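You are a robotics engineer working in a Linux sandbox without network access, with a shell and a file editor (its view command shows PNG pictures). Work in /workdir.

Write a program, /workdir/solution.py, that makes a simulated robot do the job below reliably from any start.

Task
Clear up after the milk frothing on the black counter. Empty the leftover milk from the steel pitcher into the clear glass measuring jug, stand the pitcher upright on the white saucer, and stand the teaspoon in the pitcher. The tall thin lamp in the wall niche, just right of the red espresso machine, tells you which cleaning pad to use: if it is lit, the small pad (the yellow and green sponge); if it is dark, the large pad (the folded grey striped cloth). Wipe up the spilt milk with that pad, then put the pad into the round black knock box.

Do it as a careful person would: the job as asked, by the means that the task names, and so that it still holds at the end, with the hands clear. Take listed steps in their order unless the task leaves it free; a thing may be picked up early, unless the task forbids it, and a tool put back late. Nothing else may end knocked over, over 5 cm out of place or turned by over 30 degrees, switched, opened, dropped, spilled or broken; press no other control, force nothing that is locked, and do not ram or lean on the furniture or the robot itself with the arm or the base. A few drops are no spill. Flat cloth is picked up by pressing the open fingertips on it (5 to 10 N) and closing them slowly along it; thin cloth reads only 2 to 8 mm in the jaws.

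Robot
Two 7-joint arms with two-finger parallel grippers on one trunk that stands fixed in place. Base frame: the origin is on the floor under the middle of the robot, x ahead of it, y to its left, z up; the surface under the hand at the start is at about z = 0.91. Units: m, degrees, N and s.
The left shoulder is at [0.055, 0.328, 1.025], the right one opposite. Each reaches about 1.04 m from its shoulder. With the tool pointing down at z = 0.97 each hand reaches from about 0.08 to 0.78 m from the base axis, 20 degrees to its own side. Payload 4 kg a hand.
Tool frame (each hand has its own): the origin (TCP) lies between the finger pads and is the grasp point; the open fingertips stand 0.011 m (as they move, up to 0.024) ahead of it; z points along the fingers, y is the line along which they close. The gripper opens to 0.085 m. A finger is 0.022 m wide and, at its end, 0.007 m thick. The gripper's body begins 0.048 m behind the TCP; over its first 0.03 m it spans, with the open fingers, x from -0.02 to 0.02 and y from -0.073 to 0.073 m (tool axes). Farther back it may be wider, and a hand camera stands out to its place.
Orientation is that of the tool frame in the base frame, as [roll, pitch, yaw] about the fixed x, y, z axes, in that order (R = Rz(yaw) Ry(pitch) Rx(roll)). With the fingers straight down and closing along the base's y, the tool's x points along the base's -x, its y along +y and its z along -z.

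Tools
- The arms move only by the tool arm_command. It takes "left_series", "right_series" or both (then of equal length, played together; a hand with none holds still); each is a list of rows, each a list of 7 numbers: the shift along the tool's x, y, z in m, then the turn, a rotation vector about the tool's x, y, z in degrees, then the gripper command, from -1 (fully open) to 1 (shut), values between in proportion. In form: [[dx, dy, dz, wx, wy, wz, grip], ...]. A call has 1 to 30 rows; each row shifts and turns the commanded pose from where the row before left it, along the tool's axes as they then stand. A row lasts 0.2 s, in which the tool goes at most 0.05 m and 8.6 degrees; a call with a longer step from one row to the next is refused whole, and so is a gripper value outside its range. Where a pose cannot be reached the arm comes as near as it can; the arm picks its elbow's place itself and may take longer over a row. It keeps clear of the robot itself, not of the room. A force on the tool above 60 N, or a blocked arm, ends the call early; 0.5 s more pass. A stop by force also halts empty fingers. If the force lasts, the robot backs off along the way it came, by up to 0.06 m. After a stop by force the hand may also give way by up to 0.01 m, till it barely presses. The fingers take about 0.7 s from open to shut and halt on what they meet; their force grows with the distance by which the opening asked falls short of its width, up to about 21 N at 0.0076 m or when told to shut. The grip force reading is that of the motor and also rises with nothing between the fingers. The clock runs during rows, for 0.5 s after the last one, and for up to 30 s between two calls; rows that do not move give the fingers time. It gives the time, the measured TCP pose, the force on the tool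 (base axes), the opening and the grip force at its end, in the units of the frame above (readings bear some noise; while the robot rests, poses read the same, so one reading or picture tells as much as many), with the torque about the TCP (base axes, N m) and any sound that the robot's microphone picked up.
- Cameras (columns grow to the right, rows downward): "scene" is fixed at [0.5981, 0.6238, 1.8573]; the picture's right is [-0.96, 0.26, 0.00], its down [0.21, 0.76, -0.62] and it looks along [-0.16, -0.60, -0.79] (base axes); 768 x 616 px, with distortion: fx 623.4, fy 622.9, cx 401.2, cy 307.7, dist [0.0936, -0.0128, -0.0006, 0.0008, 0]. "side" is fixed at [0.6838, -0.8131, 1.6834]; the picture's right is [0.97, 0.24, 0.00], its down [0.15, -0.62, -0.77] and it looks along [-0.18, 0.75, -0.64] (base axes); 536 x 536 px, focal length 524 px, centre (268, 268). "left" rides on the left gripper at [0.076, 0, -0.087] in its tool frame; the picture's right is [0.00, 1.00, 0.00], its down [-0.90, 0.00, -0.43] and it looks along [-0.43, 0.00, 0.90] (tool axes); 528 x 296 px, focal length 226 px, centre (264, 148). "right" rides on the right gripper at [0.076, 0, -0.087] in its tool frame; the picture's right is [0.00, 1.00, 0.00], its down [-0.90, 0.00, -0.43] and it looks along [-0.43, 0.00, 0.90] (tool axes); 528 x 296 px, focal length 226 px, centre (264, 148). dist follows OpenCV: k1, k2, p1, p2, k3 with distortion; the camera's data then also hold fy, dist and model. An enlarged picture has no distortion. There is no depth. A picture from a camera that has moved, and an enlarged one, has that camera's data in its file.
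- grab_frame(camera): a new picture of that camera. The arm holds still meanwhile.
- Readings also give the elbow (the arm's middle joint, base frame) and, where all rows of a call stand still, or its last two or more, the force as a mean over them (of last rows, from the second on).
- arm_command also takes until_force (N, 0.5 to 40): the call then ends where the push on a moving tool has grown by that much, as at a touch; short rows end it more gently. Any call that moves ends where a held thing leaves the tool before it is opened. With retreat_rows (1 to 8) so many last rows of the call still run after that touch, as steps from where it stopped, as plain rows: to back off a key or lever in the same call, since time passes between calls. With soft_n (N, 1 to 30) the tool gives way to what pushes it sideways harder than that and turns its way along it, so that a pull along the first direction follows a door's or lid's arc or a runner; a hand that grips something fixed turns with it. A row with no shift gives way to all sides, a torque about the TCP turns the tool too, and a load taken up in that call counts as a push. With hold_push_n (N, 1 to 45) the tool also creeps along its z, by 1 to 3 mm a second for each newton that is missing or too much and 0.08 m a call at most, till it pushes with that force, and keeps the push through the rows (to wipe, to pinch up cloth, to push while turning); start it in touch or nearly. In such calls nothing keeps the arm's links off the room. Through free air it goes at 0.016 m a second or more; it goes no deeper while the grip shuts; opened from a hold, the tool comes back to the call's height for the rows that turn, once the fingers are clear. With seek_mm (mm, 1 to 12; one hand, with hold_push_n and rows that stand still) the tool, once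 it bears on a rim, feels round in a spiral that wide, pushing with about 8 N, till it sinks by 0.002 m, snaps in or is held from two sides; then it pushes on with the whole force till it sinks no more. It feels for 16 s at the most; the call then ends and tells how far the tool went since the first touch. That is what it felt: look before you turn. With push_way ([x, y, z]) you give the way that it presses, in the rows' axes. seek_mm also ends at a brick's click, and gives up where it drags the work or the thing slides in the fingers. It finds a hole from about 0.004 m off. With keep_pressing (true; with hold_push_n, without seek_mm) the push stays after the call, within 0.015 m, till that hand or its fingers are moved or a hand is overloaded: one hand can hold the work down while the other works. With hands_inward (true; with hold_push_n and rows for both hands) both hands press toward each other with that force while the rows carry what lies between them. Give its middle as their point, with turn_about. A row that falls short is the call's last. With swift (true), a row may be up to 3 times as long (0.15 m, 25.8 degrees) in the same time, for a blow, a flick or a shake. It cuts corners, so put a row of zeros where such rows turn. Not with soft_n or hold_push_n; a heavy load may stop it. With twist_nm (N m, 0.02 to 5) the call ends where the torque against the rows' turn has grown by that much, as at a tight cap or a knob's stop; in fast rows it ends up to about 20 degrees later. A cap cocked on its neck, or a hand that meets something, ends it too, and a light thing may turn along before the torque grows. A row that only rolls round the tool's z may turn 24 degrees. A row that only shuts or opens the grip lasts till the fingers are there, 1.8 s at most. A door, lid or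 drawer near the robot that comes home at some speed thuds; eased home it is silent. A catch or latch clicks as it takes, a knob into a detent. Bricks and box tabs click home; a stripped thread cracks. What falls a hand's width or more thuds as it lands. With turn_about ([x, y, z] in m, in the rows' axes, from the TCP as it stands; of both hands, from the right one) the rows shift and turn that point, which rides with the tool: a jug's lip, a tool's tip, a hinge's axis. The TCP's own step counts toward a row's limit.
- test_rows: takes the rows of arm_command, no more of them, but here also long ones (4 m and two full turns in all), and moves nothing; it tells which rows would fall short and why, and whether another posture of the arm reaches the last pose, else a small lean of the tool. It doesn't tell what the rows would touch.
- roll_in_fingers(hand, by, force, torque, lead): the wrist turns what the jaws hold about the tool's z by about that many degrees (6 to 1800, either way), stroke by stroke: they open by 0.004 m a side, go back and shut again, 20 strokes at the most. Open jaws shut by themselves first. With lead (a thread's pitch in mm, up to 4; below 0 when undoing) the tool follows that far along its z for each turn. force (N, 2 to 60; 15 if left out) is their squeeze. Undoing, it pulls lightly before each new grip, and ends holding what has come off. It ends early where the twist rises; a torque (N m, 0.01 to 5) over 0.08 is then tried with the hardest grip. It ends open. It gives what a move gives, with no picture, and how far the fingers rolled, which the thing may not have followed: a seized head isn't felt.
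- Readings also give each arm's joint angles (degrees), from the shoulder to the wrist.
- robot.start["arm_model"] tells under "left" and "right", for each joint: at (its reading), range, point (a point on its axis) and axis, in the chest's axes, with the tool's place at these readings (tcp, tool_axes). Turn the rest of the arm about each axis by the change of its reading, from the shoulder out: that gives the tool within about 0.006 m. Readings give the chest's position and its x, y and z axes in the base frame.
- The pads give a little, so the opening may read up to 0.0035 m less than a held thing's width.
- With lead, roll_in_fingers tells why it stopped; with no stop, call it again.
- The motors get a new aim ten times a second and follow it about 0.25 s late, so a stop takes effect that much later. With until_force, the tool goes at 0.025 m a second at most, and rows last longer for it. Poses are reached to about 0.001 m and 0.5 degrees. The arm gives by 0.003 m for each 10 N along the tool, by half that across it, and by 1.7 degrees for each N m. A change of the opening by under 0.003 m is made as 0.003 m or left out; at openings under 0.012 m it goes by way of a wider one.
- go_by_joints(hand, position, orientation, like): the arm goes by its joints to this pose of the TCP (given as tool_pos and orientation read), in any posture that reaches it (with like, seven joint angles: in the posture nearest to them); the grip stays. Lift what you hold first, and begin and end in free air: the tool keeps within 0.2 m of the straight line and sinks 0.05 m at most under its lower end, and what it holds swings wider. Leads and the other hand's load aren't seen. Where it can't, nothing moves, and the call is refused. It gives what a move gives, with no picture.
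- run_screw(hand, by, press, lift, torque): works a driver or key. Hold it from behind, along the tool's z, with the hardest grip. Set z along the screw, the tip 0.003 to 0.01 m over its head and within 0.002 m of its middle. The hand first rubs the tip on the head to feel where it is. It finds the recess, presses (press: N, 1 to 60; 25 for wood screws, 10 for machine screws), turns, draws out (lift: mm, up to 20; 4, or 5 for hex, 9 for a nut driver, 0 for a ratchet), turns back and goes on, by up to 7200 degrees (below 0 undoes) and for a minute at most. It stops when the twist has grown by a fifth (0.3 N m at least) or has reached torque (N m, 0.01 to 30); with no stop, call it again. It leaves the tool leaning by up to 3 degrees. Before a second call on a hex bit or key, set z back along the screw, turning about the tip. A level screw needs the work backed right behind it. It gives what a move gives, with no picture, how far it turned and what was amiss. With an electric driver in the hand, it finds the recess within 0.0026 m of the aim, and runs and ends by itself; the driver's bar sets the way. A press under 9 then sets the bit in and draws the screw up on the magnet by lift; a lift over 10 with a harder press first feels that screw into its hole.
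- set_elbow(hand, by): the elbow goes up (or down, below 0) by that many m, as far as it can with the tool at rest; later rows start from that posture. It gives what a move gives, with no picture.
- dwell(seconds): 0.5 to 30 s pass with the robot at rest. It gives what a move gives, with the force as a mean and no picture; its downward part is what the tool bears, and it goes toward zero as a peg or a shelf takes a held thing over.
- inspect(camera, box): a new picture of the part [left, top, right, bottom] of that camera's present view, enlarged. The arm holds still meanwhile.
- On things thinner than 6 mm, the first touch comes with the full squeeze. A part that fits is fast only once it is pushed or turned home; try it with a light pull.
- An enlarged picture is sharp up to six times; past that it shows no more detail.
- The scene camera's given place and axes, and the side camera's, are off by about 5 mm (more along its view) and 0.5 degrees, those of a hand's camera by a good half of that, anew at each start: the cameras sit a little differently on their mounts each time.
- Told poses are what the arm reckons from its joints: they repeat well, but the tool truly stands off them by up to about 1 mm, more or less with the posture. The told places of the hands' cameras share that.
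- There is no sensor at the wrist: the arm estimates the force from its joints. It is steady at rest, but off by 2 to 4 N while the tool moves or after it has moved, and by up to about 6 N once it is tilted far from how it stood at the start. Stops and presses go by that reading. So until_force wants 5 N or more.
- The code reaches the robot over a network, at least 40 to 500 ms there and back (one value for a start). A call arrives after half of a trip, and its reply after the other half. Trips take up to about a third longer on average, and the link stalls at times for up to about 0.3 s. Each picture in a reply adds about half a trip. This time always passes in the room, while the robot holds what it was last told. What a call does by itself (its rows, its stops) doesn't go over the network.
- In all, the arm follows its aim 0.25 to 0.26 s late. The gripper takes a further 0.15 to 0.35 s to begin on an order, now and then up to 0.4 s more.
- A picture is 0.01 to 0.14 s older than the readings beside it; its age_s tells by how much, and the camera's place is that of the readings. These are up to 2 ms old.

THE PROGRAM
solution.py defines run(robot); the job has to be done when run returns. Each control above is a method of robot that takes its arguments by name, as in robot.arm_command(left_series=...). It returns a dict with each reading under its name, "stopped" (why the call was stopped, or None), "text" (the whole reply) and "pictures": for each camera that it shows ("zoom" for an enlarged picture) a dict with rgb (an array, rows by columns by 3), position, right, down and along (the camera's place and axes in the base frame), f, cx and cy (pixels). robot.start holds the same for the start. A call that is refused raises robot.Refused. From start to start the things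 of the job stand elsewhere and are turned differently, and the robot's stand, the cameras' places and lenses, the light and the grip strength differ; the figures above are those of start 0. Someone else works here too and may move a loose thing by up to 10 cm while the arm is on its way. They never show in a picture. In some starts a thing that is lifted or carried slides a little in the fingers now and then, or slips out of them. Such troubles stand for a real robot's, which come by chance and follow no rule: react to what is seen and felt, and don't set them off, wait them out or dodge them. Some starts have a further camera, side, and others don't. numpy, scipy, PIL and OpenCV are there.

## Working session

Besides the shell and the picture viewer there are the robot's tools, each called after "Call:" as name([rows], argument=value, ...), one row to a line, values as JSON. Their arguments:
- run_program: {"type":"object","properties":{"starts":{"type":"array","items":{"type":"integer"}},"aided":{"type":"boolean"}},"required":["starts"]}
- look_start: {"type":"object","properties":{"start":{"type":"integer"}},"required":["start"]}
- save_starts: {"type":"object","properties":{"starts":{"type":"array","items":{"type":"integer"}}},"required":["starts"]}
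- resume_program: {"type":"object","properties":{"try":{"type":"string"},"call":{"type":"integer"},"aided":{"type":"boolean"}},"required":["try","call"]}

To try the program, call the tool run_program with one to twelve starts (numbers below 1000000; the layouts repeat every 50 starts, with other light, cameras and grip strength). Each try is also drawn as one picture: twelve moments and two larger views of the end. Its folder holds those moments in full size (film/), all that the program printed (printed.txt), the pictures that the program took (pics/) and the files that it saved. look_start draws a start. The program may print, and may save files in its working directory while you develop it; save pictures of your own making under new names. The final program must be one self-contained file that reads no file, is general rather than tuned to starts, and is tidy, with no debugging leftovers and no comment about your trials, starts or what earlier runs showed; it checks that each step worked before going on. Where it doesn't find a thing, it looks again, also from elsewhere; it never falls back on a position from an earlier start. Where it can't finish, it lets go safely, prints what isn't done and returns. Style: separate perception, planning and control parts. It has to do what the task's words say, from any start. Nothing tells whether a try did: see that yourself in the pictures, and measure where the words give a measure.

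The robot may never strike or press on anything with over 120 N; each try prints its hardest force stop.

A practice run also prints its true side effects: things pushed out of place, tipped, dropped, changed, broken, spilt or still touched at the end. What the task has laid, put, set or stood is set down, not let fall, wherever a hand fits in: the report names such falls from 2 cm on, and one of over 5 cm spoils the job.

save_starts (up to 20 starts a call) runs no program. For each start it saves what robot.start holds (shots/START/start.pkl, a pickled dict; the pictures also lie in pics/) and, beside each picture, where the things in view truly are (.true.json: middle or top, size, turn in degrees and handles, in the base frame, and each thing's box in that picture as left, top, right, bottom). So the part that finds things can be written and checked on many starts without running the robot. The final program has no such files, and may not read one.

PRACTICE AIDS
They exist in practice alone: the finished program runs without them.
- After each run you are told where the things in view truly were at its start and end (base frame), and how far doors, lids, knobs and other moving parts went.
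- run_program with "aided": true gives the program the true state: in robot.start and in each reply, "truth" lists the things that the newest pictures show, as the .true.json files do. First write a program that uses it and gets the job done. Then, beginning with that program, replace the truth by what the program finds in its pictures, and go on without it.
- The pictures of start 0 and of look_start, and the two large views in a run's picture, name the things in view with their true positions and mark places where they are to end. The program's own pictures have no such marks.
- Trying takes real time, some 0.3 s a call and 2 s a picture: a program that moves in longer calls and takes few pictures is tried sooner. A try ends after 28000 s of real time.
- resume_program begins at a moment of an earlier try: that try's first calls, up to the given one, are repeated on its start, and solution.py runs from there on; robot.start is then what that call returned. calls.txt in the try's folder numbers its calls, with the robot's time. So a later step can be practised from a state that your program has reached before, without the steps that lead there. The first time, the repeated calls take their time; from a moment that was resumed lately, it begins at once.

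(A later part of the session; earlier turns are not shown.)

```bash
cd /workdir && cat src/70_job*
```

```text
class Worker:
    """Both arms and the cameras: takes things, brings them somewhere and puts them down."""

    def __init__(self, robot):
        self.link = Link(robot)
        self.left, self.right = self.arms = [Arm(self.link, side) for side in SIDES]
        self.eyes = Eyes(self.link, self.arms)
        self.scene = Scene(self.eyes)
        self.foresight = Foresight(self.scene, self.arms)

    def holder(self, name):
        return next((arm for arm in self.arms if arm.load and arm.load.name == name), None)

    def others(self, arm):
        return [other for other in self.arms if other is not arm]

    def go(self, arm, options):
        """Takes an arm through free air to the best of some poses; tells whether there was a way."""
        if np.dot(separation(arm.pose, options[0].path[0]), (1, 0.002)) < 0.02:
            return True
        plan = self.foresight.planner(arm, arm.load).plan(arm.joints, options)
        if plan:
            arm.lead_in(plan)
        return plan is not None

    def stand_by(self, arm):
        """Takes an arm out of the way; where it is hemmed in, the hand first goes up or draws in a little."""
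        for _ in range(3):
            if self.go(arm, watching(arm.side)):
                return
            inward = unit(heading_of(arm.kinematics.shoulder - arm.pose[:3, 3]))
            ways = [shift(z=0.06) @ arm.pose, shift(*0.06 * inward, 0.02) @ arm.pose]
            planner = self.foresight.planner(arm, arm.load)
            arm.move([next((pose for pose in ways if planner.can_follow(arm.joints, [pose])), ways[0])], GENTLE)
        raise Trouble(f"the {arm.side} arm has no free way back")

    def look_for(self, look, points, idle):
        """What a look finds; where that is nothing, an idle arm's camera helps, over one point after another."""
        found, used = look(), []
        for point in points:
            arm = nearest(idle, point)
            if not found and self.go(arm, self.foresight.viewpoints(arm, np.array(point), used)):
                used.append(arm.pose)
                found = look()
                self.stand_by(arm)
        return found

    def locate(self, name, idle):
        """Sights a thing, near where it was or else anywhere."""
        known = self.scene.things.get(name)
        found = known and self.look_for(lambda: self.scene.sight(name, known), [known.place] * 2, idle)
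        found = found or self.look_for(lambda: self.scene.sight(name), LOOKOUTS, idle)
        if not found:
            raise Trouble(f"the {name} is not to be seen")
        return found

    def approach(self, errand, choose):
        """Leads a hand to the start of an errand, and on after the target if that has been moved.

        `choose` gives the arm and its plan. Gives the arm and the path, fitted to a last look at the target.
        """
        for _ in range(4):
            before, chosen = self.scene.things[errand.target], choose()
            if chosen is None:
                raise NoWay(f"no arm has a way to the {errand.target}")
            arm, plan = chosen
            self.stand_by(*self.others(arm))
            arm.lead_in(plan)
            after = self.locate(errand.target, self.others(arm))
            if after.agrees_with(before, LOOKS[errand.target]):
                path = [after.pose @ np.linalg.inv(before.pose) @ pose for pose in plan.option.path]
                if self.foresight.planner(arm, arm.load, errand).can_follow(arm.joints, path):
                    return arm, path
        raise Trouble(f"the hand does not get to the {errand.target}")

    def bring(self, arm, errand):
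        """Carries the load to the start of an errand; gives the path from there on."""
        def choose():
            plan = next(self.foresight.plans(arm, arm.joints, arm.load, errand), None)
            return plan and (arm, plan)

        path = self.approach(errand, choose)[1]
        self.check_hold(arm)
        return path

    def take(self, name, sequel):
        """Takes a thing such that the errands of `sequel` can be done, if need be from a handier place; gives the arm."""
        arm = self.holder(name)
        if arm:
            return arm
        for needed in [name] + [errand.target for errand in sequel if errand.target in LOOKS]:
            if needed not in self.scene.things or not self.scene.things[needed].score:
                self.locate(needed, self.arms)
        try:
            return self.pick_up(name, sequel)
        except NoWay:
            self.shunt(name, sequel)
            return self.pick_up(name, sequel)

    def pick_up(self, name, sequel):
        arm, (_, lifted) = self.seize(fetching(name, grips(name)), sequel, PINCHES[name])
        arm.trail = []
        arm.move([lifted], GENTLE)
        self.check_hold(arm)
        return arm

    def shunt(self, name, sequel):
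        """Moves a thing along the counter to where it can be picked up."""
        pinch = PINCHES["pitcher's neck" if name == "pitcher" else name]
        arm, (_, *carry, away) = self.seize(self.foresight.shunt(name, sequel, pinch), [], pinch)
        arm.trail = []
        arm.move(carry, GENTLE)
        self.put_down(arm, (carry[-1], carry[-1], away))

    def seize(self, errand, sequel, pinch):
        """Closes a hand on the target of an errand; gives the arm and the path from the grip on."""
        name = errand.target
        arm, (start, pose, *rest) = self.approach(errand, lambda: self.foresight.grasp(errand, sequel))
        arm.trail = [start, pose]
        arm.move([start], GENTLE)
        arm.set_opening(pinch.spread)
        self.close_on(arm, name, pose, pinch.squeeze)
        arm.load = Load(name, np.linalg.inv(self.scene.things[name].pose) @ arm.pose, pinch)
        self.scene.remove(name)
        self.check_hold(arm)
        return arm, [pose, *rest]

    @staticmethod
    def close_on(arm, name, pose, squeeze):
        if name == "spoon":
            arm.move([shift(z=0.007) @ pose], GENTLE)
            if not arm.feel(shift(z=-0.012) @ pose):
                raise Trouble("the fingers did not meet the counter")
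            arm.move([shift(z=0.002) @ arm.pose], CREEP)
            arm.set_opening(squeeze, rows=3)
        elif name == "cloth":
            arm.move([shift(z=0.012) @ pose], GENTLE)
            if not arm.feel(shift(z=-0.02) @ pose):
                raise Trouble("the fingers did not meet the cloth")
            arm.set_opening(squeeze, rows=15, hold_push_n=7)
        else:
            arm.move([pose], GENTLE)
            arm.set_opening(squeeze, rows=3)

    @staticmethod
    def check_hold(arm):
        if not arm.holds():
            raise Trouble(f"the {arm.load.name} is not in the fingers")

    def check_place(self, name):
        if name and self.scene.has_moved(name):
            raise Trouble(f"the {name} has been moved")

    def release(self, arm, opening, way_out):
        """Opens the fingers, draws them off and takes the arm out of the way."""
        arm.set_opening(opening, rows=3)
        arm.load, arm.trail = None, [way_out, arm.pose]
        arm.back_out()
        self.stand_by(arm)
        arm.set_opening(FULL_OPENING)

    def put_down(self, arm, path, onto=None):
        """Lowers the load till it stands, on the counter or `onto` a thing, and lets go."""
        above, near, away = path
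        name, arm.trail = arm.load.name, [above, near]
        arm.move([above, shift(z=0.008) @ near], GENTLE)
        if not arm.feel(shift(z=-0.03) @ near, pace=(0.003, 2)):
            raise Trouble(f"the {name} did not come to stand")
        self.check_hold(arm)
        self.check_place(onto)
        self.scene.expect(name, arm.load_pose)
        self.release(arm, arm.load.pinch.spread, arm.pose @ np.linalg.inv(near) @ away)

    def put_aside(self, arm):
        """Sets the load down on a free part of the counter."""
        plan = next(self.foresight.plans(arm, arm.joints, arm.load, self.foresight.aside(arm)), None)
        if plan is None:
            raise NoWay(f"there is no free place for the {arm.load.name}")
        arm.lead_in(plan)
        self.put_down(arm, plan.option.path)

    def stow(self, name, errand):
        """Lowers a thing into the target of an errand and lets go of it there, unless that is done."""
        if name in self.scene.stowed:
            return
        arm = self.take(name, [errand])
        above, inside, away = self.bring(arm, errand)
        arm.trail = [above, inside]
        arm.move([above, between(above, inside, [0.15])[0]], GENTLE)
        arm.feel(inside)
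        if arm.holds():
            self.check_place(errand.target)
            if separation(arm.pose, inside)[0] > 0.015:
                raise Trouble(f"the {name} does not go into the {errand.target}")
        self.scene.stowed.add(name)
        self.release(arm, errand.opening, arm.pose @ np.linalg.inv(inside) @ away)

    def recover(self, keep_load):
        """Gets the hands clear after a step has gone wrong, and looks where everything is."""
        for arm in self.arms:
            if arm.load and not arm.holds():
                self.scene.expect(arm.load.name, arm.load_pose)
                arm.set_opening(arm.load.pinch.spread)
                arm.load = None
            arm.back_out()
            if arm.load and not (keep_load and arm.load.pinch is PINCHES[arm.load.name]):
                self.put_aside(arm)
            if not arm.load:
                self.stand_by(arm)
                arm.set_opening(FULL_OPENING)
        if self.scene.machine is not None:
            self.scene.survey(self.eyes.views())


# ---------------------------------------------------------------- the job

class Job:
    """The steps in their order. Each ends with a check, and can be taken up again after it has gone wrong."""

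    def __init__(self, robot):
        self.worker = Worker(robot)
        self.eyes, self.scene = self.worker.eyes, self.worker.scene
        self.pad = None

    def look_round(self):
        """Reads the lamp, sets the cameras right and finds the things."""
        worker, lit, views = self.worker, None, list(self.eyes.first)
        for attempt in range(3):
            if (lit is None or self.scene.machine is None) and worker.go(worker.left, facing_lamp(attempt)):
                views.append(self.eyes.view("left"))
                lit = read_lamp(self.eyes.close_up(views[-1], LAMP_NICHE, 0.22))
                self.scene.note_machine(views[-1])
        if lit is None or self.scene.machine is None:
            raise Trouble("the lamp beside the espresso machine is not to be seen")
        self.pad = "sponge" if lit else "cloth"
        for arm in worker.arms:
            worker.stand_by(arm)
        overview = self.eyes.views()
        self.eyes.mounts = calibrate(views + overview)
        self.scene.note_machine(views[-1])
        self.scene.survey(overview)
        self.scene.find_spill()

    def empty_pitcher(self):
        worker = self.worker
        arm = worker.take("pitcher", [POUR, ONTO_SAUCER])
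        arm.trail = worker.bring(arm, POUR)[:len(POUR_TILTS)]
        arm.move(arm.trail[:4], GENTLE)
        worker.check_place("jug")
        arm.move(arm.trail[4:], (0.01, 2))
        worker.link.call("dwell", seconds=2.0)
        arm.back_out()
        worker.check_hold(arm)
        milky = functools.partial(self.scene.shows_inside, "jug", lightness, 0.012, 0.03, 0.25)
        if not worker.look_for(milky, [self.scene.things["jug"].place] * 2, worker.others(arm)):
            raise Trouble("no milk shows in the jug")

    def stand_pitcher(self):
        worker = self.worker
        arm = worker.take("pitcher", [ONTO_SAUCER])
        worker.put_down(arm, worker.bring(arm, ONTO_SAUCER), "saucer")
        saucer, pitcher = (worker.locate(name, worker.arms) for name in ("saucer", "pitcher"))
        if not pitcher.is_near(saucer):
            raise Trouble("the pitcher does not stand in the middle of the saucer")

    def stand_spoon(self):
        self.worker.stow("spoon", INTO_PITCHER)
        pitcher = self.worker.locate("pitcher", self.worker.arms)
        fallen = self.scene.sight("spoon", replace(pitcher, place=np.r_[pitcher.place[:2], TOP]))
        if fallen:
            self.scene.expect("spoon", fallen.pose)
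            raise Trouble("the spoon lies beside the pitcher")
        if not pitcher.is_near(self.scene.things["saucer"]):
            self.stand_pitcher()

    def wipe_up(self):
        worker = self.worker
        if not len(self.scene.spill) and not worker.look_for(self.scene.find_spill, LOOKOUTS, worker.arms):
            raise Trouble("the spilt milk is not to be seen")
        self.scene.find_spill()
        arm = worker.take(self.pad, [WIPE[self.pad], INTO_BOX[self.pad]])
        self.scene.survey(self.eyes.views())
        plan = next(worker.foresight.plans(arm, arm.joints, arm.load, WIPE[self.pad]), None)
        if plan is None:
            raise NoWay("the pad does not reach the milk")
        arm.lead_in(plan)
        above, down, *strokes, lifted = plan.option.path
        arm.trail = [above, down]
        arm.move([above, shift(z=0.012) @ down], GENTLE)
        if not arm.feel(shift(z=-0.015) @ down):
            raise Trouble("the pad did not meet the counter")
        sag = shift(z=arm.pose[2, 3] - down[2, 3])
        arm.slide([sag @ pose for pose in strokes], 6)
        arm.trail = [lifted, down]
        arm.back_out()
        worker.check_hold(arm)
        if not worker.look_for(self.scene.is_wiped, [np.r_[self.scene.spill.mean(0), TOP]], worker.others(arm)):
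            raise Trouble("milk is left on the counter")

    def bin_pad(self):
        worker = self.worker
        worker.stow(self.pad, INTO_BOX[self.pad])
        box = worker.locate("knock box", worker.arms)
        binned = functools.partial(self.scene.shows_inside, "knock box", PAD_TINTS[self.pad], 0.095, 0.062, 0.04)
        if not worker.look_for(binned, [box.place + (0, 0, 0.1)] * 2, worker.arms):
            self.scene.expect(self.pad, box.pose)
            raise Trouble(f"the {self.pad} does not show in the knock box")

    def attempt(self, step):
        """Tries a step till it has worked; tells whether it has."""
        troubles = []
        while len(troubles) < ATTEMPTS:
            dead_ends = sum(isinstance(trouble, NoWay) for trouble in troubles)
            self.worker.foresight.daring = DARING[min(dead_ends, len(DARING) - 1)]
            try:
                if troubles:
                    self.worker.recover(keep_load=len(troubles) % 2)
                step()
                return True
            except Trouble as trouble:
                print(f"{step.__name__}: {trouble}")
                troubles.append(trouble)
        return False

    def let_go(self):
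        self.worker.recover(keep_load=False)

    def run(self):
        steps = {"read the lamp": self.look_round,
                 "empty the pitcher into the jug": self.empty_pitcher,
                 "stand the pitcher on the saucer": self.stand_pitcher,
                 "stand the teaspoon in the pitcher": self.stand_spoon,
                 "wipe up the spilt milk": self.wipe_up,
                 "put the pad into the knock box": self.bin_pad}
        for index, step in enumerate(steps.values()):
            if not self.attempt(step):
                self.attempt(self.let_go)
                print("Not done:", "; ".join(list(steps)[index:]))
                return
        print("All done.")


def run(robot):
    Job(robot).run()
```

```bash
cd /workdir && cat src/00_head.py src/40_kinematics.py src/45_planner.py src/60_control.py
```

```text
"""Clears up after the milk frothing.

The parts, in order: geometry, perception (pictures, finding things, keeping track of them),
planning (the arms, the choice of motions, the ways to do each step), control, and the job itself.
Lengths are in metres and angles in degrees, except for joint angles, which are in radians.
"""

import copy
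import functools
import itertools
from dataclasses import dataclass, replace

import cv2
import numpy as np
from scipy import ndimage
from scipy.spatial.transform import Rotation

# The room
TOP = 0.91                                      # height of the counter
COUNTER = ((0.24, -0.70), (0.88, 0.60))         # about where its corners are, as far as the cameras see it
LOOKOUTS = ((0.55, 0.25, TOP), (0.55, -0.3, TOP))   # where to look for what has not been seen
LAMP_NICHE = np.array([1.15, 0.66, 1.2])        # about where to look for the lamp
OPEN_COUNTER = ((-0.40, -1.35), (0.15, 0.0))    # the corners of its free part, from the machine's corner
MACHINE_KEEP_OUT = (0.61, 0.53)                 # the arms stay short of this corner till the machine is seen

# The robot
SIDES = ("left", "right")
FULL_OPENING = 0.085
HAND_CAMERA = (0.076, 0, -0.087)                # in the tool's axes
JOINT_MARGIN = 5                                # degrees kept from the ends of the joints
WRIST_SPAN = (0.26, 0.728)                      # least and greatest distance from shoulder to wrist
TRUNK = [(-0.05, 0, 0.055, 2.0), (0.055, 0.328, 0.06, 1.08), (0.055, -0.328, 0.06, 1.08)]   # x, y, radius, top
MAX_ROWS = 30
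BRISK, GENTLE, CREEP = (0.045, 8), (0.02, 4), (0.004, 2)    # metres and degrees in a row

# The job
ATTEMPTS = 8                                    # at each step
RESERVE = 0.008                                 # for what may turn out otherwise by the time of a later errand
DARING = (0.0, 0.006, 0.012)                    # margins given up, by how often no way was found for a step
SAUCER_WELL = 0.013                             # how high the saucer holds the pitcher
POUR_TILTS = np.arange(0, 121, 10)
SKIM = 0.008                                    # how high a thing hangs just before it is set down


# ---------------------------------------------------------------- planning: the arms and what is in their way

class Kinematics:
    """One arm's joints, from the model that the robot gives."""

    def __init__(self, start, side):
        model, chest = start["arm_model"][side], np.array(start["chest position"])
        self.rest = np.radians(model["at"])
        self.limits = np.radians(model["range"])
        self.points = np.array(model["point"]) + chest
        self.axes = np.array(model["axis"]) / np.linalg.norm(model["axis"], axis=1)[:, None]
        self.skew = np.array([np.cross(np.eye(3), axis) for axis in self.axes])
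        self.skew_squared = self.skew @ self.skew
        self.tool = shift(*(model["tcp"] + chest))
        self.tool[:3, :3] = Rotation.from_matrix(np.array(model["tool_axes"]).T).as_matrix()
        self.wrist = placed(np.linalg.inv(self.tool), self.points[5])
        self.shoulder = np.array([*self.points[0, :2], self.points[1, 2]])

    def forward(self, joints):
        """The tool's pose, and a point and the axis of each joint."""
        change = (joints - self.rest)[:, None, None]
        turns = np.eye(3) + np.sin(change) * self.skew + (1 - np.cos(change)) * self.skew_squared
        links = np.tile(np.eye(4), (7, 1, 1))
        links[:, :3, :3] = turns
        links[:, :3, 3] = self.points - np.einsum("nij,nj->ni", turns, self.points)
        for index in range(1, 7):
            links[index] = links[index - 1] @ links[index]
        points = np.einsum("nij,nj->ni", links[:, :3, :3], self.points) + links[:, :3, 3]
        return links[6] @ self.tool, points, np.einsum("nij,nj->ni", links[:, :3, :3], self.axes)

    def reach(self, joints, goal):
        """The posture at a nearby pose, by the least joint motion, as the robot itself picks it."""
        for _ in range(8):
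            pose, points, axes = self.forward(joints)
            swing = goal[:3, :3] @ pose[:3, :3].T
            error = np.r_[goal[:3, 3] - pose[:3, 3], (swing - swing.T)[[2, 0, 1], [1, 2, 0]] / 2]
            if np.abs(error).max() < 1.5e-3:
                return joints
            jacobian = np.vstack([np.cross(axes, pose[:3, 3] - points).T, axes.T])
            joints = joints + jacobian.T @ np.linalg.solve(jacobian @ jacobian.T + 1e-4 * np.eye(6), error)
        return None

    def margin(self, joints):
        """Degrees left to the nearest end of a joint; an outstretched elbow counts as one."""
        room = np.minimum(joints - self.limits[:, 0], self.limits[:, 1] - joints)
        return float(np.degrees(min(room.min(), joints[3] - np.radians(15))))

    def follow(self, joints, poses, margin=JOINT_MARGIN):
        """The postures along a path, or None where the arm cannot follow it."""
        track = []
        for pose in poses:
            following = self.reach(joints, pose)
            if following is None or np.abs(following - joints).max() > 0.45:
                return None
            if self.margin(following) < min(margin, self.margin(joints) - 0.5):
                return None
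            joints = following
            track.append(joints)
        return track

    def postures(self, pose, swivels=(0, -30, 30, -60, 60)):
        """Elbow-up postures that reach a pose."""
        wrist, found = placed(pose, self.wrist), []
        for swivel in swivels:
            joints = np.radians([0, 20, swivel, 80, 0, 0, 0])
            joints[0] = self.axes[0, 2] * np.radians(heading_of(wrist - self.shoulder))
            for _ in range(25):
                straight, points, axes = self.forward(joints)
                error = wrist - points[5]
                if np.abs(error).max() < 2e-4:
                    break
                jacobian = np.cross(axes[[0, 1, 3]], points[5] - points[[0, 1, 3]]).T
                step = jacobian.T @ np.linalg.solve(jacobian @ jacobian.T + 1e-4 * np.eye(3), error)
                joints[[0, 1, 3]] += step / max(1, np.abs(step).max() / 0.5)
            else:
                continue
            signs = np.sign((axes[4:] @ straight[:3, :3])[[0, 1, 2], [2, 1, 2]])
            roll, bend, spin = euler_zyz(straight[:3, :3].T @ pose[:3, :3])
            for angles in ((roll, bend, spin), (roll + 180, -bend, spin + 180)):
                posture = np.r_[joints[:4], signs * np.radians(wrapped(np.array(angles)))]
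                if self.margin(posture) >= JOINT_MARGIN:
                    found.append(posture)
        return found

    def link_balls(self, joints):
        """The upper arm and the forearm as balls (rows of x, y, z and radius), with room to spare."""
        points = self.forward(joints)[1]
        shares = np.array([0.0, 0.25, 0.5, 0.75])[:, None]
        centres = np.vstack([points[3] + shares * (points[5] - points[3]), points[3] + shares[1:3] * (points[1] - points[3])])
        return np.c_[centres, [0.075, 0.07, 0.06, 0.055, 0.065, 0.065]]

    def limbs(self, joints, opening):
        """The arm, the hand and its fingers as chains of balls that cover them in a picture."""
        tool, points, _ = self.forward(joints)
        half, tip = opening / 2, tip_reach(opening)
        arm = np.c_[[points[0] - [0, 0, 0.3], points[1], points[3], points[5], placed(tool, (0, 0, -0.11))], [0.055] * 4 + [0.042]]
        parts = [[(0.078, 0, -0.10, 0.03), (0.055, 0, -0.15, 0.05), (-0.038, 0, -0.103, 0.026)]]
        parts += [[(0, side * (half + 0.004), tip - 0.006, 0.012), (0, side * (half + 0.008), tip - 0.04, 0.015),
                   (0, side * (0.04 + 0.3 * half), -0.06, 0.022), (0, 0, -0.06, 0.02)] for side in (1, -1)]
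        return [arm] + [shape_at(tool, np.array(part)) for part in parts]


def euler_zyz(matrix):
    roll = np.arctan2(matrix[1, 2], matrix[0, 2])
    rest = Rotation.from_euler("z", -roll).as_matrix() @ matrix
    return np.degrees([roll, np.arctan2(rest[0, 2], rest[2, 2]), np.arctan2(rest[1, 0], rest[1, 1])])


def tip_reach(opening):
    """How far the fingertips stand ahead of the tool's origin."""
    return 0.024 - 0.013 * (opening / FULL_OPENING) ** 2


def hand_shape(opening):
    """The hand as balls in the tool's axes; the four of the fingertips come first."""
    half, tip = opening / 2, tip_reach(opening)
    pairs = [(0.0, half + 0.003, tip - 0.009, 0.009), (0.0, half + 0.005, tip - 0.027, 0.012),
             (0.0, half + 0.014, tip - 0.051, 0.019), (0.0, 0.044 + 0.3 * half, -0.078, 0.020),
             (0.0, 0.018, -0.075, 0.023), (0.055, 0.026, -0.152, 0.026)]
    middle = [(0.078, 0.0, -0.100, 0.026), (-0.038, 0.0, -0.103, 0.024), (0.0, 0.0, -0.309, 0.055)]
    middle += [(0.0, 0.0, back, 0.041) for back in (-0.125, -0.165, -0.205, -0.25)]
    return np.array([(x, side * y, z, radius) for x, y, z, radius in pairs for side in (1, -1)] + middle)


def shape_at(pose, shape):
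    return np.c_[placed(pose, shape[:, :3]), shape[:, 3]]


@dataclass
class Space:
    """What stands on and about the counter: upright cylinders (x, y, radius, top), boxes and balls."""
    cylinders: list
    boxes: list
    balls: np.ndarray

    def clearance(self, balls):
        centres = balls[:, None, :3]
        x, y, radius, top = np.array(self.cylinders).T
        beyond = np.stack([np.hypot(centres[..., 0] - x, centres[..., 1] - y) - radius, centres[..., 2] - top], -1)
        low, high = np.array(self.boxes).transpose(1, 0, 2)
        gaps = [signed_distance(beyond), signed_distance(np.maximum(low - centres, centres - high)),
                np.linalg.norm(centres - self.balls[:, :3], axis=-1) - self.balls[:, 3]]
        return float((np.hstack(gaps) - balls[:, 3:]).min())

    def hand_clearance(self, poses, shape):
        """The least gap round a hand on its way; only its fingertips and its load may meet the counter."""
        balls = np.array([shape_at(pose, shape) for pose in poses])
        body = balls[:, 4:len(hand_shape(0))]
        return min(self.clearance(balls.reshape(-1, 4)), (body[..., 2] - body[..., 3]).min() - TOP)

    def link_clearance(self, kinematics, track):
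        balls = np.vstack([kinematics.link_balls(joints) for joints in track])
        return min(self.clearance(balls), (balls[:, 2] - balls[:, 3]).min() - TOP)


def signed_distance(beyond):
    return np.linalg.norm(np.maximum(beyond, 0), axis=-1) + np.minimum(beyond.max(-1), 0)


# ---------------------------------------------------------------- planning: the choice of motions

@dataclass
class Option:
    """One way to do a step: the tool's path, how little it is liked, and what the step needs to know of it."""
    path: list
    cost: float = 0.0
    detail: object = None


@dataclass
class Plan:
    """An option that the arm can follow; the postures of `route` lead to its path, and `end` is the last on it."""
    option: Option
    cost: float
    route: list
    end: np.ndarray


@dataclass
class Planner:
    """Chooses among options by playing them through with one arm.

    On the route, `shape` (the hand and its load) keeps clear of all of `space`; on the path itself,
    `work_shape` keeps clear of `work_space`, which leaves out what the step is meant to touch.
    Where `upright` is given, that axis of the tool stays pointing up on the route. The route is at most
    `detour` longer than the straight line. The path stays feasible if it turns out to lie off by `reserve`.
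    The least gaps that are allowed are smaller by `daring`.
    """
    kinematics: Kinematics
    shape: np.ndarray
    space: Space
    work_shape: np.ndarray
    work_space: Space
    upright: np.ndarray
    detour: float
    reserve: float
    daring: float

    def tightness(self, path):
        """How near the hand comes to what it should miss on a path; infinite where it cannot go there."""
        wrists = np.array([placed(pose, self.kinematics.wrist) for pose in path])
        spans = np.linalg.norm(wrists - self.kinematics.shoulder, axis=1)
        if spans.min() < WRIST_SPAN[0] or spans.max() > WRIST_SPAN[1] - self.reserve:
            return np.inf
        least = 0.002 + self.reserve / 8 - self.daring
        if self.work_space.hand_clearance(path, self.work_shape) < least:
            return np.inf
        gap = min(self.work_space.hand_clearance(traced(path), self.work_shape), self.space.hand_clearance(path[:1], self.shape))
        return 2 * shortfall(gap, 0.015) if gap > least else np.inf

    def strain(self, track):
        """How near the joints come to their ends, the wrist to straight and the links to the room."""
        if track is None:
            return np.inf
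        gap = self.work_space.link_clearance(self.kinematics, track[::2] + track[-1:])
        margin = min(self.kinematics.margin(joints) for joints in track)
        bend = np.degrees(min(abs(joints[5]) for joints in track))
        return shortfall(gap, 0.1) + shortfall(margin, 25) + shortfall(bend, 25) if gap > 0.01 - self.daring else np.inf

    def ends(self, joints, option):
        """Plans for an option that have only their first posture for a route."""
        cost = option.cost + self.tightness(option.path)
        if not np.isfinite(cost):
            return
        poses = traced(option.path)
        for posture in self.kinematics.postures(poses[0]):
            track = self.kinematics.follow(posture, poses, JOINT_MARGIN + 300 * self.reserve)
            travel = 0.2 * np.abs(posture - joints).max() + 0.12 * abs(posture[2]) + 0.08 * abs(posture[4])
            total = cost + travel + self.strain(track)
            if np.isfinite(total):
                yield Plan(option, total, [posture], track[-1])

    def plans(self, joints, options):
        """Plans from a posture, in about the order of their worth."""
        options, pending = sorted(options, key=lambda option: option.cost), []
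        for option, bound in zip(options, [later.cost + 0.6 for later in options[1:]] + [np.inf]):
            pending = sorted([*pending, *self.ends(joints, option)], key=lambda plan: plan.cost)
            while pending and pending[0].cost <= bound:
                plan = pending.pop(0)
                route = self.route(joints, plan.route[0])
                if route:
                    yield replace(plan, route=route)

    def plan(self, joints, options):
        return next(self.plans(joints, options), None)

    def can_follow(self, joints, path):
        """Whether the tool can go straight on from a posture through the poses of a path."""
        poses = traced([self.kinematics.forward(joints)[0]] + path)[1:]
        return self.work_space.hand_clearance(poses[2:] or poses, self.work_shape) > -0.002 - self.daring \
            and np.isfinite(self.strain(self.kinematics.follow(joints, poses, margin=1.5)))

    def gap(self, track):
        """The least room round arm, hand and load in these postures; none where the load would tilt."""
        poses = [self.kinematics.forward(joints)[0] for joints in track]
        if self.upright is not None and min(pose[2, :3] @ self.upright for pose in poses) < np.cos(np.radians(18)):
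            return -1.0
        lowest = min((balls[:, 2] - balls[:, 3]).min() for balls in (shape_at(pose, self.shape) for pose in poses))
        return min(self.space.hand_clearance(poses, self.shape), lowest - TOP, self.space.link_clearance(self.kinematics, track))

    def route(self, start, goal):
        """Postures to pass on the way from one to another, or None."""
        room, least = self.gap([start, goal]), np.clip(self.gap([start]) - 0.002, -0.02, 0.002 - self.daring)
        wanted = np.clip(room - 0.2 * abs(room), least, 0.035)
        for detour in self.detours(start, goal):
            if all(via is not None and self.gap([via]) > wanted for via in detour):
                legs = list(zip([start] + detour, detour + [goal]))
                tracks = (np.linspace(a, b, 2 + int(np.abs(b - a).max() / 0.09)) for a, b in legs)
                if self.excess(legs) < self.detour and all(self.gap(track) >= wanted for track in tracks):
                    return [hop for leg in legs for hop in self.hops(*leg)]
        return None

    def places(self, start, goal):
        """Where the tool passes as the joints go evenly from one posture to another."""
        return np.array([self.kinematics.forward(joints)[0][:3, 3] for joints in np.linspace(start, goal, 9)])

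    def excess(self, legs):
        """By how much the tool's way over some legs is longer than the straight line."""
        places = np.vstack([self.places(*leg) for leg in legs])
        return np.linalg.norm(np.diff(places, axis=0), axis=1).sum() - np.linalg.norm(places[-1] - places[0])

    def detours(self, start, goal):
        """Lists of postures that a route might pass, the plainest first."""
        yield []
        level = min(self.kinematics.forward(joints)[0][2, 3] for joints in (start, goal))
        for shares, rise in itertools.product(((0.5,), (0.2, 0.5, 0.8)), (0.04, 0.1, 0.18)):
            yield [self.raised(start + share * (goal - start), level + rise) for share in shares]
        random = np.random.default_rng(0)
        limits = self.kinematics.limits + np.radians([15, -15])
        for spread in np.linspace(0.1, 0.8, 50):
            via = start + random.uniform(0.3, 0.7) * (goal - start) + spread * random.normal(size=7) * (0.8, 0.6, 0.6, 0.8, 1, 1, 1)
            yield [self.raised(np.clip(via, limits[:, 0], limits[:, 1]), level + 0.1)]

    def raised(self, joints, height):
        """A nearby posture with the tool at that height or more, over the counter, and the load upright; or None."""
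        pose = self.kinematics.forward(joints)[0]
        goal = pose.copy()
        goal[[0, 2], 3] = np.maximum(goal[[0, 2], 3], (0.3, height))
        if self.upright is not None:
            goal[:3, :3] = Rotation.align_vectors([(0, 0, 1)], [pose[:3, :3] @ self.upright])[0].as_matrix() @ pose[:3, :3]
        track = self.kinematics.follow(joints, subdivided([pose, goal], 0.04, 10))
        return track[-1] if track else None

    def hops(self, start, goal):
        """Cuts a move by the joints into short parts in which the tool keeps near the straight line."""
        places = self.places(start, goal)
        strays = np.linalg.norm(places - np.linspace(places[0], places[-1], 9), axis=1).max()
        short = np.abs(goal - start).max() < np.radians(100 if self.upright is None else 50)
        if short and strays < 0.14 and places[:, 2].min() > min(places[0, 2], places[-1, 2]) - 0.03:
            return [goal]
        middle = (start + goal) / 2
        return self.hops(start, middle) + self.hops(middle, goal)


def traced(path):
    """The poses at which a path is checked."""
    return path[:1] + (subdivided(path, 0.025, 8) if len(path) > 1 else [])


def shortfall(value, wanted):
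    return max(0.0, 1 - value / wanted) ** 2


# ---------------------------------------------------------------- control

class Trouble(Exception):
    """A step did not go as planned."""


class NoWay(Trouble):
    """No motion was found for a step."""


class Refusal(Trouble):
    """The robot did not take a call."""


class Link:
    """The robot and its latest readings."""

    def __init__(self, robot):
        self.robot, self.readings = robot, robot.start

    def call(self, control, **arguments):
        try:
            reply = getattr(self.robot, control)(**arguments)
        except self.robot.Refused as refusal:
            raise Refusal(f"{control} was refused: {refusal}") from None
        if "time" in reply:
            self.readings = reply
        return reply


class Arm:
    """Moves one arm and its gripper."""

    def __init__(self, link, side):
        self.link, self.side = link, side
        self.kinematics = Kinematics(link.robot.start, side)
        self.grip = -1.0
        self.load = None
        self.trail = []                         # the poses by which the hand has gone in among the things

    def reading(self, name):
        return np.array(self.link.readings[f"{self.side}_{name}"])

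    @property
    def pose(self):
        pose = shift(*self.reading("tool_pos"))
        pose[:3, :3] = Rotation.from_euler("xyz", self.reading("orientation"), degrees=True).as_matrix()
        return pose

    @property
    def joints(self):
        return np.radians(self.reading("joint angles"))

    @property
    def opening(self):
        return float(self.reading("opening"))

    @property
    def load_pose(self):
        return self.pose @ np.linalg.inv(self.load.grip)

    def holds(self):
        """Whether the fingers still bear on the load."""
        low, high = self.load.pinch.reads
        return low < self.opening < high and self.reading("grasp_force") > 2.5

    def limbs(self):
        """Chains of balls that cover the arm and its load in a picture."""
        load = [shape_at(self.pose, self.load.balls)] if self.load else []
        return self.kinematics.limbs(self.joints, self.opening) + load

    def send(self, rows, **options):
        """Plays rows, as many calls as they take; gives the reason if they were stopped."""
        calls = -(-len(rows) // MAX_ROWS)
        for part in np.array_split(np.array(rows, float), calls):
            stopped = self.link.call("arm_command", **{f"{self.side}_series": part.tolist()}, **options)["stopped"]
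            if stopped:
                return stopped
        return None

    def rows(self, waypoints, pace):
        poses = [self.pose] + subdivided([self.pose] + list(waypoints), *pace, eased=True)
        steps = [np.linalg.inv(a) @ b for a, b in zip(poses, poses[1:])]
        return [[*step[:3, 3], *Rotation.from_matrix(step[:3, :3]).as_rotvec(degrees=True), self.grip] for step in steps]

    def move(self, waypoints, pace=BRISK):
        """Takes the tool through the waypoints and checks that it has arrived."""
        stopped = self.send(self.rows(waypoints, pace))
        way, angle = separation(self.pose, waypoints[-1])
        if stopped or way > 0.012 or angle > 4:
            raise Trouble(stopped or f"the {self.side} hand fell short")

    def feel(self, goal, force=6.0, pace=CREEP):
        """Goes toward a pose until the hand meets something; tells whether it did."""
        return self.send(self.rows([goal], pace), until_force=force) is not None

    def slide(self, waypoints, force, pace=GENTLE):
        """Goes along the waypoints while bearing down on the counter."""
        down = self.pose[:3, :3].T @ [0, 0, -1]
        stopped = self.send(self.rows(waypoints, pace), hold_push_n=force, push_way=down.tolist())
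        if stopped:
            raise Trouble(stopped)

    def set_opening(self, opening, rows=1, **options):
        """Drives the fingers to an opening, over so many rows."""
        goal = float(np.clip(1 - 2 * opening / FULL_OPENING, -1, 1))
        if goal != self.grip:
            steps = list(np.linspace(self.grip, goal, rows + 1)[1:]) + [goal, goal]
            self.grip = goal
            self.send([[0, 0, 0, 0, 0, 0, grip] for grip in steps], **options)

    def take_posture(self, joints, splits=4):
        """Goes by the joints, in shorter hops where the robot will not make a long one."""
        pose = self.kinematics.forward(joints)[0]
        angles = Rotation.from_matrix(pose[:3, :3]).as_euler("xyz", degrees=True)
        try:
            reply = self.link.call("go_by_joints", hand=self.side, position=pose[:3, 3].tolist(),
                                   orientation=angles.tolist(), like=np.degrees(joints).tolist())
        except Refusal:
            if not splits:
                raise
            self.take_posture((self.joints + joints) / 2, splits - 1)
            self.take_posture(joints, splits - 1)
            return
        if reply["stopped"] or np.abs(self.joints - joints)[3:].max() > np.radians(25):
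            raise Trouble(reply["stopped"] or f"the {self.side} arm took another posture")

    def lead_in(self, plan):
        """Brings the arm to the first pose of a plan."""
        for joints in plan.route:
            if np.abs(joints - self.joints).max() > 0.02:
                self.take_posture(joints)

    def back_out(self):
        """Returns along the trail."""
        if self.trail:
            here = np.argmin([np.dot(separation(self.pose, pose), (1, 0.002)) for pose in self.trail])
            trail, self.trail = self.trail[max(here - 1, 0)::-1], []
            self.move(trail, GENTLE)
```

```bash
cd /workdir && cat src/50_ways.py
```

```text
# ---------------------------------------------------------------- planning: the ways to do each step

@dataclass(frozen=True)
class Pinch:
    """The fingers' opening before a grip, the opening asked of them, and the range that they read in it."""
    spread: float
    squeeze: float
    reads: tuple


PINCHES = {
    "pitcher": Pinch(0.026, 0.0, (0.003, 0.012)),
    "pitcher's neck": Pinch(FULL_OPENING, 0.0, (0.05, 0.078)),
    "spoon": Pinch(0.03, 0.0, (0.002, 0.014)),
    "sponge": Pinch(FULL_OPENING, 0.03, (0.012, 0.05)),
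    "cloth": Pinch(FULL_OPENING, 0.0, (0.0015, 0.03)),
}


def ring(radius, height, thickness):
    return np.c_[arc(radius), np.tile((height, thickness), (49, 1))]


# Balls round each thing that is carried, in its own axes.
BALLS = {
    "pitcher": np.array([(0, 0, 0.025, 0.046), (0, 0, 0.07, 0.042), (-0.05, 0, 0.065, 0.03)]),
    "spoon": np.array([(x, 0, 0.007, 0.016) for x in np.linspace(-0.056, 0.056, 5)]),
    "sponge": np.array([(x, y, 0.015, 0.024) for x in (-0.029, 0, 0.029) for y in (-0.014, 0.014)]),
    "cloth": np.array([(0, 0, 0, 0.04), (0, 0, -0.025, 0.04)]),
}

# What a hand that reaches into a thing has to miss, as balls in that thing's axes.
WALLS = {
    "pitcher": np.vstack([ring(0.032, 0.095, 0.002), (-0.047, 0, 0.084, 0.011), (-0.061, 0, 0.076, 0.011), (0, 0, 0.04, 0.045)]),
    "knock box": np.vstack([ring(0.0675, height, 0.003) for height in (0.117, 0.1, 0.083, 0.066)]
                           + [[(x, 0, 0.1, 0.009) for x in np.linspace(-0.06, 0.06, 17)]]),
}


def furniture(machine):
    """Boxes round what is fixed in the room, by their low and high corners."""
    if machine is None:
        return [((0.2, -3, 0), (3, 3, TOP + 0.13))] + furniture(MACHINE_KEEP_OUT)
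    x, y = machine
    return [((x - 0.025, y - 0.02, 0), (3, 3, 1.45)),               # the espresso machine
            ((x - 0.06, y - 0.04, 1.29), (3, 3, 1.45)),             # its knobs
            ((x - 0.135, y + 0.125, 0), (3, 3, 1.45)),              # the handles of its filters
            ((x - 0.02, y - 0.105, 1.105), (x + 0.05, y, 1.29)),    # its steam wand
            ((x + 0.16, -3, 0), (3, 3, 1.005)),                     # the row of tools by the wall
            ((x + 0.065, -3, 1.36), (3, 3, 3)),                     # the screen
            ((x + 0.31, -3, 0), (3, 3, 3))]                         # the wall


def watching(side):
    """Poses out of the way, from which the hand's camera overlooks the counter."""
    sign = 1 if side == "left" else -1
    return [Option([tool_pose((0.40, sign * (0.37 + aside), 1.33), -15 * sign, 45 + steeper)], 5 * abs(aside) + 0.02 * steeper)
            for aside, steeper in itertools.product((0, 0.05, -0.05), (0, 15))]


def facing_lamp(attempt):
    """Poses from which the left hand's camera looks past the espresso machine into the niche."""
    point = np.array([0.45, 0.27, 1.28]) + attempt * np.array([0.03, -0.07, -0.01])
    return [Option([tool_pose(point, 25 + 4 * attempt, descent, False)], descent - 45) for descent in (45, 50)]


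def overlooking(point):
    """Poses from which a hand's camera looks down on a point."""
    for heading, descent, span in itertools.product(range(-100, 101, 20), (25, 40, 55, 70), (0.27, 0.42, 0.58)):
        cost = 0.006 * abs(heading - 30 * np.sign(point[1])) + 0.01 * abs(descent - 55) + span
        yield Option([tool_pose(point, heading, descent) @ shift(z=-span)], cost)


def low_grip(x, height, descent, opening, camera_ahead):
    """A grip that points along a thing's x axis and has the fingertips' lowest corner at (x, 0, height)."""
    return tool_pose((x, 0, height), 0, descent, camera_ahead) @ shift(0.011 if camera_ahead else -0.011, 0, -tip_reach(opening))


def grips(name):
    """The tool's poses in a thing's own axes by which it can be taken, each with its cost."""
    if name == "pitcher":                       # by the handle's strap, which leans a little; it hangs on the inner finger
        strap = shift(-0.068, 0, 0.0695) @ turn("y", 6)
        return [(strap @ tool_pose((0, 0, -0.0002 * descent), side, descent) @ shift(z=0.003), 0.03 * (descent - 10))
                for side, descent in itertools.product((90, -90), (10, 17, 24, 30))]
    if name == "spoon":                         # by the handle, pointing toward the bowl
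        return [(low_grip(-0.033, 0.0, descent, 0.0, ahead), 0.02 * abs(descent - 70))
                for descent, ahead in itertools.product((80, 70, 60), (True, False))]
    if name == "sponge":                        # across its width, behind the middle
        return [(turn("z", end) @ low_grip(-0.014, 0.004, descent, PINCHES[name].squeeze, ahead), 0.02 * (descent - 35) + 0.2 * (not ahead))
                for end, descent, ahead in itertools.product((0, 180), (35, 45, 55, 65), (True, False))]
    return [(tool_pose((0, 0, 0.02), heading, 90), 0.0) for heading in (90, -90)]


def makeshift_grips(name):
    """Grips from above, which serve only to shunt a thing to a handier place."""
    if name == "pitcher":                       # by the neck, clear of spout and handle
        return [(tool_pose((0, 0, 0.087), end + skew, descent, ahead), 0.005 * (abs(skew) + abs(descent - 75)))
                for end, skew, descent, ahead in itertools.product((0, 180), (0, -35, 35), (55, 70, 90), (True, False))]
    x, height = (-0.033, 0.0) if name == "spoon" else (-0.01, 0.004)
    return [(low_grip(x + 0.02 * (descent > 90), height, descent, PINCHES[name].squeeze, ahead), 0.01 * abs(descent - 85))
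            for descent, ahead in itertools.product((45, 60, 75, 90, 105, 120, 135), (True, False))]


def standoff(name, pose):
    """Where the hand is before it goes in to a grip."""
    rise, back = (0.0, 0.085) if name == "pitcher" else (0.06, 0.04)
    return shift(z=rise) @ pose @ shift(z=-back)


def taking(name, choice, thing, _):
    """In to one of a choice of grips, and up."""
    for grip, cost in choice:
        pose = thing.pose @ grip
        yield Option([standoff(name, pose), pose, shift(z=0.14 if name == "pitcher" else 0.11) @ pose], cost, grip)


def shunting(name, spots, thing, _):
    """In to a makeshift grip, just over the counter to one of some spots, and out."""
    for (grip, cost), spot in itertools.product(makeshift_grips(name), spots):
        carry = [shift(z=SKIM) @ pose @ grip for pose in between(thing.pose, spot.pose, np.linspace(0, 1, 5))]
        yield Option([standoff(name, thing.pose @ grip), thing.pose @ grip, *carry, standoff(name, spot.pose @ grip)], cost, grip)


def pouring(jug, grip):
    """The pitcher tips about its lip, which comes down over the middle of the jug."""
    for heading in range(0, 360, 15):
        lip = jug.place[:2] - 0.012 * unit(heading)
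        heights = jug.place[2] + 0.112 + np.interp(POUR_TILTS, (0, 45, 90, 120), (0.135, 0.08, 0.055, 0.05))
        poses = [shift(*lip, height) @ turn("z", heading) @ turn("y", tilt) @ shift(-0.038, 0, -0.095) @ grip
                 for tilt, height in zip(POUR_TILTS, heights)]
        yield Option(poses + poses[-2::-1])


def standing(spots, grip):
    """Down onto one of some spots, and back out along the fingers."""
    for spot in spots:
        near = shift(z=SKIM) @ spot.pose @ grip
        yield Option([shift(z=0.1) @ near, near, near @ shift(z=-0.085)])


def onto_saucer(saucer, grip):
    return standing([Sighting(saucer.place + (0, 0, SAUCER_WELL), yaw, 0.0) for yaw in range(0, 360, 15)], grip)


def into_pitcher(pitcher, grip):
    """The spoon goes in bowl first, till it is just over the bottom; then the fingers draw back."""
    for heading, lean in itertools.product(range(0, 360, 20), (0, 8, 16)):
        axes = shift(*pitcher.place) @ turn("z", heading)
        spoon = shift(z=0.060) @ turn("y", 90 - lean) @ shift(-0.02, 0, -0.008) @ grip
        above = shift(-0.05 * np.sin(np.radians(lean)), 0, 0.13) @ spoon
        yield Option([axes @ above, axes @ spoon, shift(z=0.02) @ axes @ spoon @ shift(z=-0.06)], 0.01 * abs(lean - 8))


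def wiping(spill, grip):
    """Down on the middle of the milk, to and fro across it in lanes, and up."""
    for heading, (margin, cost) in itertools.product(range(0, 360, 15), ((0.02, 0.0), (0.005, 0.5), (-0.01, 1.0))):
        local = spill @ turn("z", heading)[:2, :2]
        low, high = local.min(0), local.max(0)
        middle, (along, across) = (low + high) / 2, np.maximum((high - low) / 2 + (margin, margin - 0.025), (0.02, 0.008))
        lanes = np.linspace(-across, across, max(3, int(np.ceil(across / 0.015)) + 1))
        strokes = [(way * end * along, lane) for lane, way in zip(lanes, itertools.cycle((1, -1))) for end in (-1, 1)]
        poses = [turn("z", heading) @ shift(*(middle + stop), TOP) @ grip for stop in [(0, 0)] + strokes + [(0, 0)]]
        yield Option([shift(z=0.08) @ poses[0]] + poses + [shift(z=0.14) @ poses[-1]], cost)


def mopping(spill, grip):
    """Like wiping, but the cloth is limp, so the fingers may lean."""
    for lean in (0, -20, 20):
        for option in wiping(spill, grip @ shift(z=tip_reach(0)) @ turn("y", lean) @ shift(z=-tip_reach(0))):
            yield replace(option, cost=option.cost + 0.03 * abs(lean))


@functools.cache
def sponge_slots():
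    """Where the sponge fits, on end, between the knock box's bar and its wall: its poses over and in it, and a cost."""
    edges = np.array([(x, y, z) for x in np.linspace(-0.045, 0.045, 13) for y in (-0.03, 0.03) for z in (0, 0.029)])
    slots = []
    for side, twist, lean, sway in itertools.product((1, -1), (0, -12, 12), (0, 12, 24), (0, -12, 12, -24, 24)):
        gap = turn("z", 90) @ shift(side * 0.031, 0, 0.105) @ turn("z", twist) @ turn("y", side * lean)
        on_end = turn("x", sway) @ turn("y", 90) @ shift(z=-0.0145)
        room = np.inf
        for depth in np.arange(-0.042, 0.045, 0.007):
            x, y, z = placed(gap @ shift(z=-depth) @ on_end, edges).T
            room = min(room, np.where(z < 0.12, 0.065 - np.hypot(x, y), np.inf).min(), np.hypot(y, z - 0.1).min() - 0.009)
            if room > -0.002 and depth > -0.025:
                cost = 15 * (0.045 - depth) + 0.008 * (abs(sway) + abs(twist) + lean) + shortfall(room, 0.006)
                slots.append((gap @ shift(z=0.11) @ on_end, gap @ shift(z=-depth) @ on_end, cost))
    return slots


def sponge_into_box(box, grip):
    """The sponge goes in far end first, as far down as the fingers reach."""
    held = turn("z", 180 * (grip[0, 2] < 0)) @ grip
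    for axes in (box.pose, box.pose @ turn("z", 180)):
        for above, inside, cost in sponge_slots():
            yield Option([axes @ pose @ held for pose in (above, inside, above)], cost)


def cloth_into_box(box, _):
    """The cloth hangs from the fingertips, which dip in between the bar and the wall."""
    leans, sways = range(-30, 31, 15), range(-60, 61, 20)
    for end, side, lean, sway, depth in itertools.product((0, 180), (1, -1), leans, sways, (0.03, 0.015, 0.0)):
        tips = box.pose @ turn("z", end) @ shift(0, side * 0.035, 0.12 - depth) @ turn("x", lean) @ turn("y", sway)
        inside = tips @ tool_pose((0, 0, tip_reach(0)), 0, 90)
        above = shift(z=0.1 + depth) @ inside
        yield Option([above, inside, above], 15 * (0.03 - depth) + 0.015 * abs(lean) + 0.01 * abs(sway))


@dataclass
class Load:
    """What a hand holds, the tool's pose in that thing's axes, and how the fingers are set."""
    name: str
    grip: np.ndarray
    pinch: Pinch = None

    @property
    def balls(self):
        return shape_at(np.linalg.inv(self.grip), BALLS[self.name])


@dataclass
class Errand:
    """A move at a thing: its ways for a place and a grip, and the fingers' widest opening on them.

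    The hand and its load keep clear of the target, or they "touch" it, or reach "into" it.
    """
    target: str
    ways: object
    opening: float
    contact: str = None


POUR = Errand("jug", pouring, 0.01)
ONTO_SAUCER = Errand("saucer", onto_saucer, PINCHES["pitcher"].spread, "touch")
INTO_PITCHER = Errand("pitcher", into_pitcher, 0.025, "into")
WIPE = {"sponge": Errand("spill", wiping, 0.03, "touch"), "cloth": Errand("spill", mopping, 0.01, "touch")}
INTO_BOX = {"sponge": Errand("knock box", sponge_into_box, 0.07, "into"), "cloth": Errand("knock box", cloth_into_box, 0.03, "into")}


def fetching(name, choice):
    return Errand(name, functools.partial(taking, name, choice), PINCHES[name].spread, "touch")


def laden(load, opening):
    """A hand and what it holds, as balls in the tool's axes."""
    return np.vstack([hand_shape(opening), load.balls]) if load else hand_shape(opening)


class Foresight:
    """Plans errands among the things as they were last seen."""

    def __init__(self, scene, arms):
        self.scene, self.arms = scene, arms
        self.daring = 0.0                       # how much of the margins round things is given up

    def space(self, arm, without=(), walls=np.zeros((0, 4))):
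        other = next(other for other in self.arms if other is not arm)
        limbs = np.vstack([other.kinematics.link_balls(other.joints), shape_at(other.pose, laden(other.load, FULL_OPENING))])
        return Space(TRUNK + self.scene.cylinders(without), furniture(self.scene.machine), np.vstack([limbs + (0, 0, 0, 0.03), walls]))

    def planner(self, arm, load, errand=None, reserve=0.0):
        opening, contact = (errand.opening, errand.contact) if errand else (arm.opening, None)
        shape, carried = laden(load, opening if load else arm.opening), [load.name] if load else []
        space = self.space(arm, carried)
        if contact == "touch":
            work = laden(load, opening), self.space(arm, carried + [errand.target])
        elif contact == "into":
            walls = shape_at(self.scene.things[errand.target].pose, WALLS[errand.target])
            work = hand_shape(opening), self.space(arm, carried + [errand.target], walls)
        else:
            work = shape, space
        upright = load.grip[2, :3] if load and load.name == "pitcher" else None
        return Planner(arm.kinematics, shape, space, *work, upright, 1.2 if upright is None else 0.45, reserve, self.daring)

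    def plans(self, arm, joints, load, errand, reserve=0.0):
        place = self.scene.spill if errand.target == "spill" else self.scene.things.get(errand.target)
        return self.planner(arm, load, errand, reserve).plans(joints, errand.ways(place, load and load.grip))

    def cost_after(self, arm, joints, load, errands):
        """The cost of doing errands one after another; infinite where one of them cannot be done."""
        cost = 0.0
        for errand in errands:
            plan = next(self.plans(arm, joints, load, errand, max(RESERVE - self.daring, 0)), None)
            if plan is None:
                return np.inf
            cost, joints = cost + plan.cost, plan.end
        return cost

    def viewpoints(self, arm, point, used):
        """Poses that overlook a point; those with a free line of sight and far from the `used` ones are liked best."""
        space, options = self.space(arm), list(overlooking(point))
        for option in options:
            line = np.linspace(placed(option.path[0], HAND_CAMERA), point, 20)
            line = line[np.linalg.norm(line - point, axis=1) > 0.15]
            option.cost += shortfall(space.clearance(np.c_[line, np.zeros(len(line))]), 0.03)
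            option.cost += sum(3 * shortfall(separation(option.path[0], pose)[0], 0.35) for pose in used)
        return options

    def grasp(self, errand, sequel):
        """The arm and the plan for taking a thing such that the errands of `sequel` can follow, or None."""
        thing, found = self.scene.things[errand.target], []
        for arm in sorted(self.arms, key=lambda arm: distance(arm.kinematics.shoulder, thing.place)):
            tried = {}
            for plan in self.plans(arm, arm.joints, None, errand):
                costs = tried.setdefault(id(plan.option), [])
                if len(costs) < 2 and not np.isfinite(costs).any():
                    costs.append(plan.cost + self.cost_after(arm, plan.end, Load(errand.target, plan.option.detail), sequel))
                    found += [(costs[-1], arm, plan)] if np.isfinite(costs[-1]) else []
                if len(found) >= 3 or len(tried) > 12:
                    break
            if found:
                return min(found, key=lambda entry: entry[0])[1:]
        return None

    def shunt(self, name, sequel, pinch):
        """The errand of moving a thing along the counter to where it can well be taken for `sequel`."""
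        def within_reach(spot):
            gaps = [space.clearance(shape_at(pose, BALLS[name])) for pose in between(thing.pose, spot.pose, np.linspace(0, 1, 12))]
            return min(gaps) > min(0.008, gaps[0] - 0.002)

        def handy(spot):
            later = copy.copy(self)
            later.scene = copy.copy(self.scene)
            later.scene.things = {**self.scene.things, name: spot}
            return later.grasp(fetching(name, [entry for entry in grips(name) if entry[1] < 0.3]), sequel)

        thing = self.scene.things[name]
        arm = nearest(self.arms, thing.place)
        space = self.space(arm, [name, "spill"])
        spots = filter(handy, itertools.islice(filter(within_reach, self.free_spots(arm, name, thing.place)), 60))
        return Errand(name, functools.partial(shunting, name, list(itertools.islice(spots, 4))), pinch.spread, "touch")

    def aside(self, arm):
        """The errand of setting the load down on the open counter."""
        spots = self.free_spots(arm, arm.load.name, arm.pose[:3, 3])[:60]
        return Errand(None, lambda _, grip: standing(spots, grip), arm.load.pinch.spread)

    def free_spots(self, arm, name, near):
        """Spots with room round them; those that are handy for an arm and near a point come first."""
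        space, shoulder, spots = self.space(arm, [name]), arm.kinematics.shoulder, []
        pointing = heading_of(grips(name)[0][0][:2, 2]) if name != "cloth" else 0
        edge = self.scene.open_counter()[0][0]
        for x, y in itertools.product(np.arange(edge + 0.1, edge + 0.46, 0.05), np.arange(-0.55, 0.46, 0.05)):
            reach = distance((x, y), shoulder)
            room = space.clearance(np.array([(x, y, TOP, LOOKS[name].size)]))
            for slant in (0, 180, -40, 40, 140, 220) if room > 0.01 else ():
                yaw = heading_of(np.array((x, y)) - shoulder[:2]) - pointing + slant
                cost = abs(reach - 0.55) + 0.2 * shortfall(room, 0.1) + 0.0005 * abs(wrapped(2 * slant))
                spots.append((cost + distance((x, y), near), Sighting(np.array([x, y, TOP]), yaw, 0.0)))
        return [spot for _, spot in sorted(spots, key=lambda entry: entry[0])]


def nearest(arms, point):
    return min(arms, key=lambda arm: distance(arm.kinematics.shoulder, point))
```

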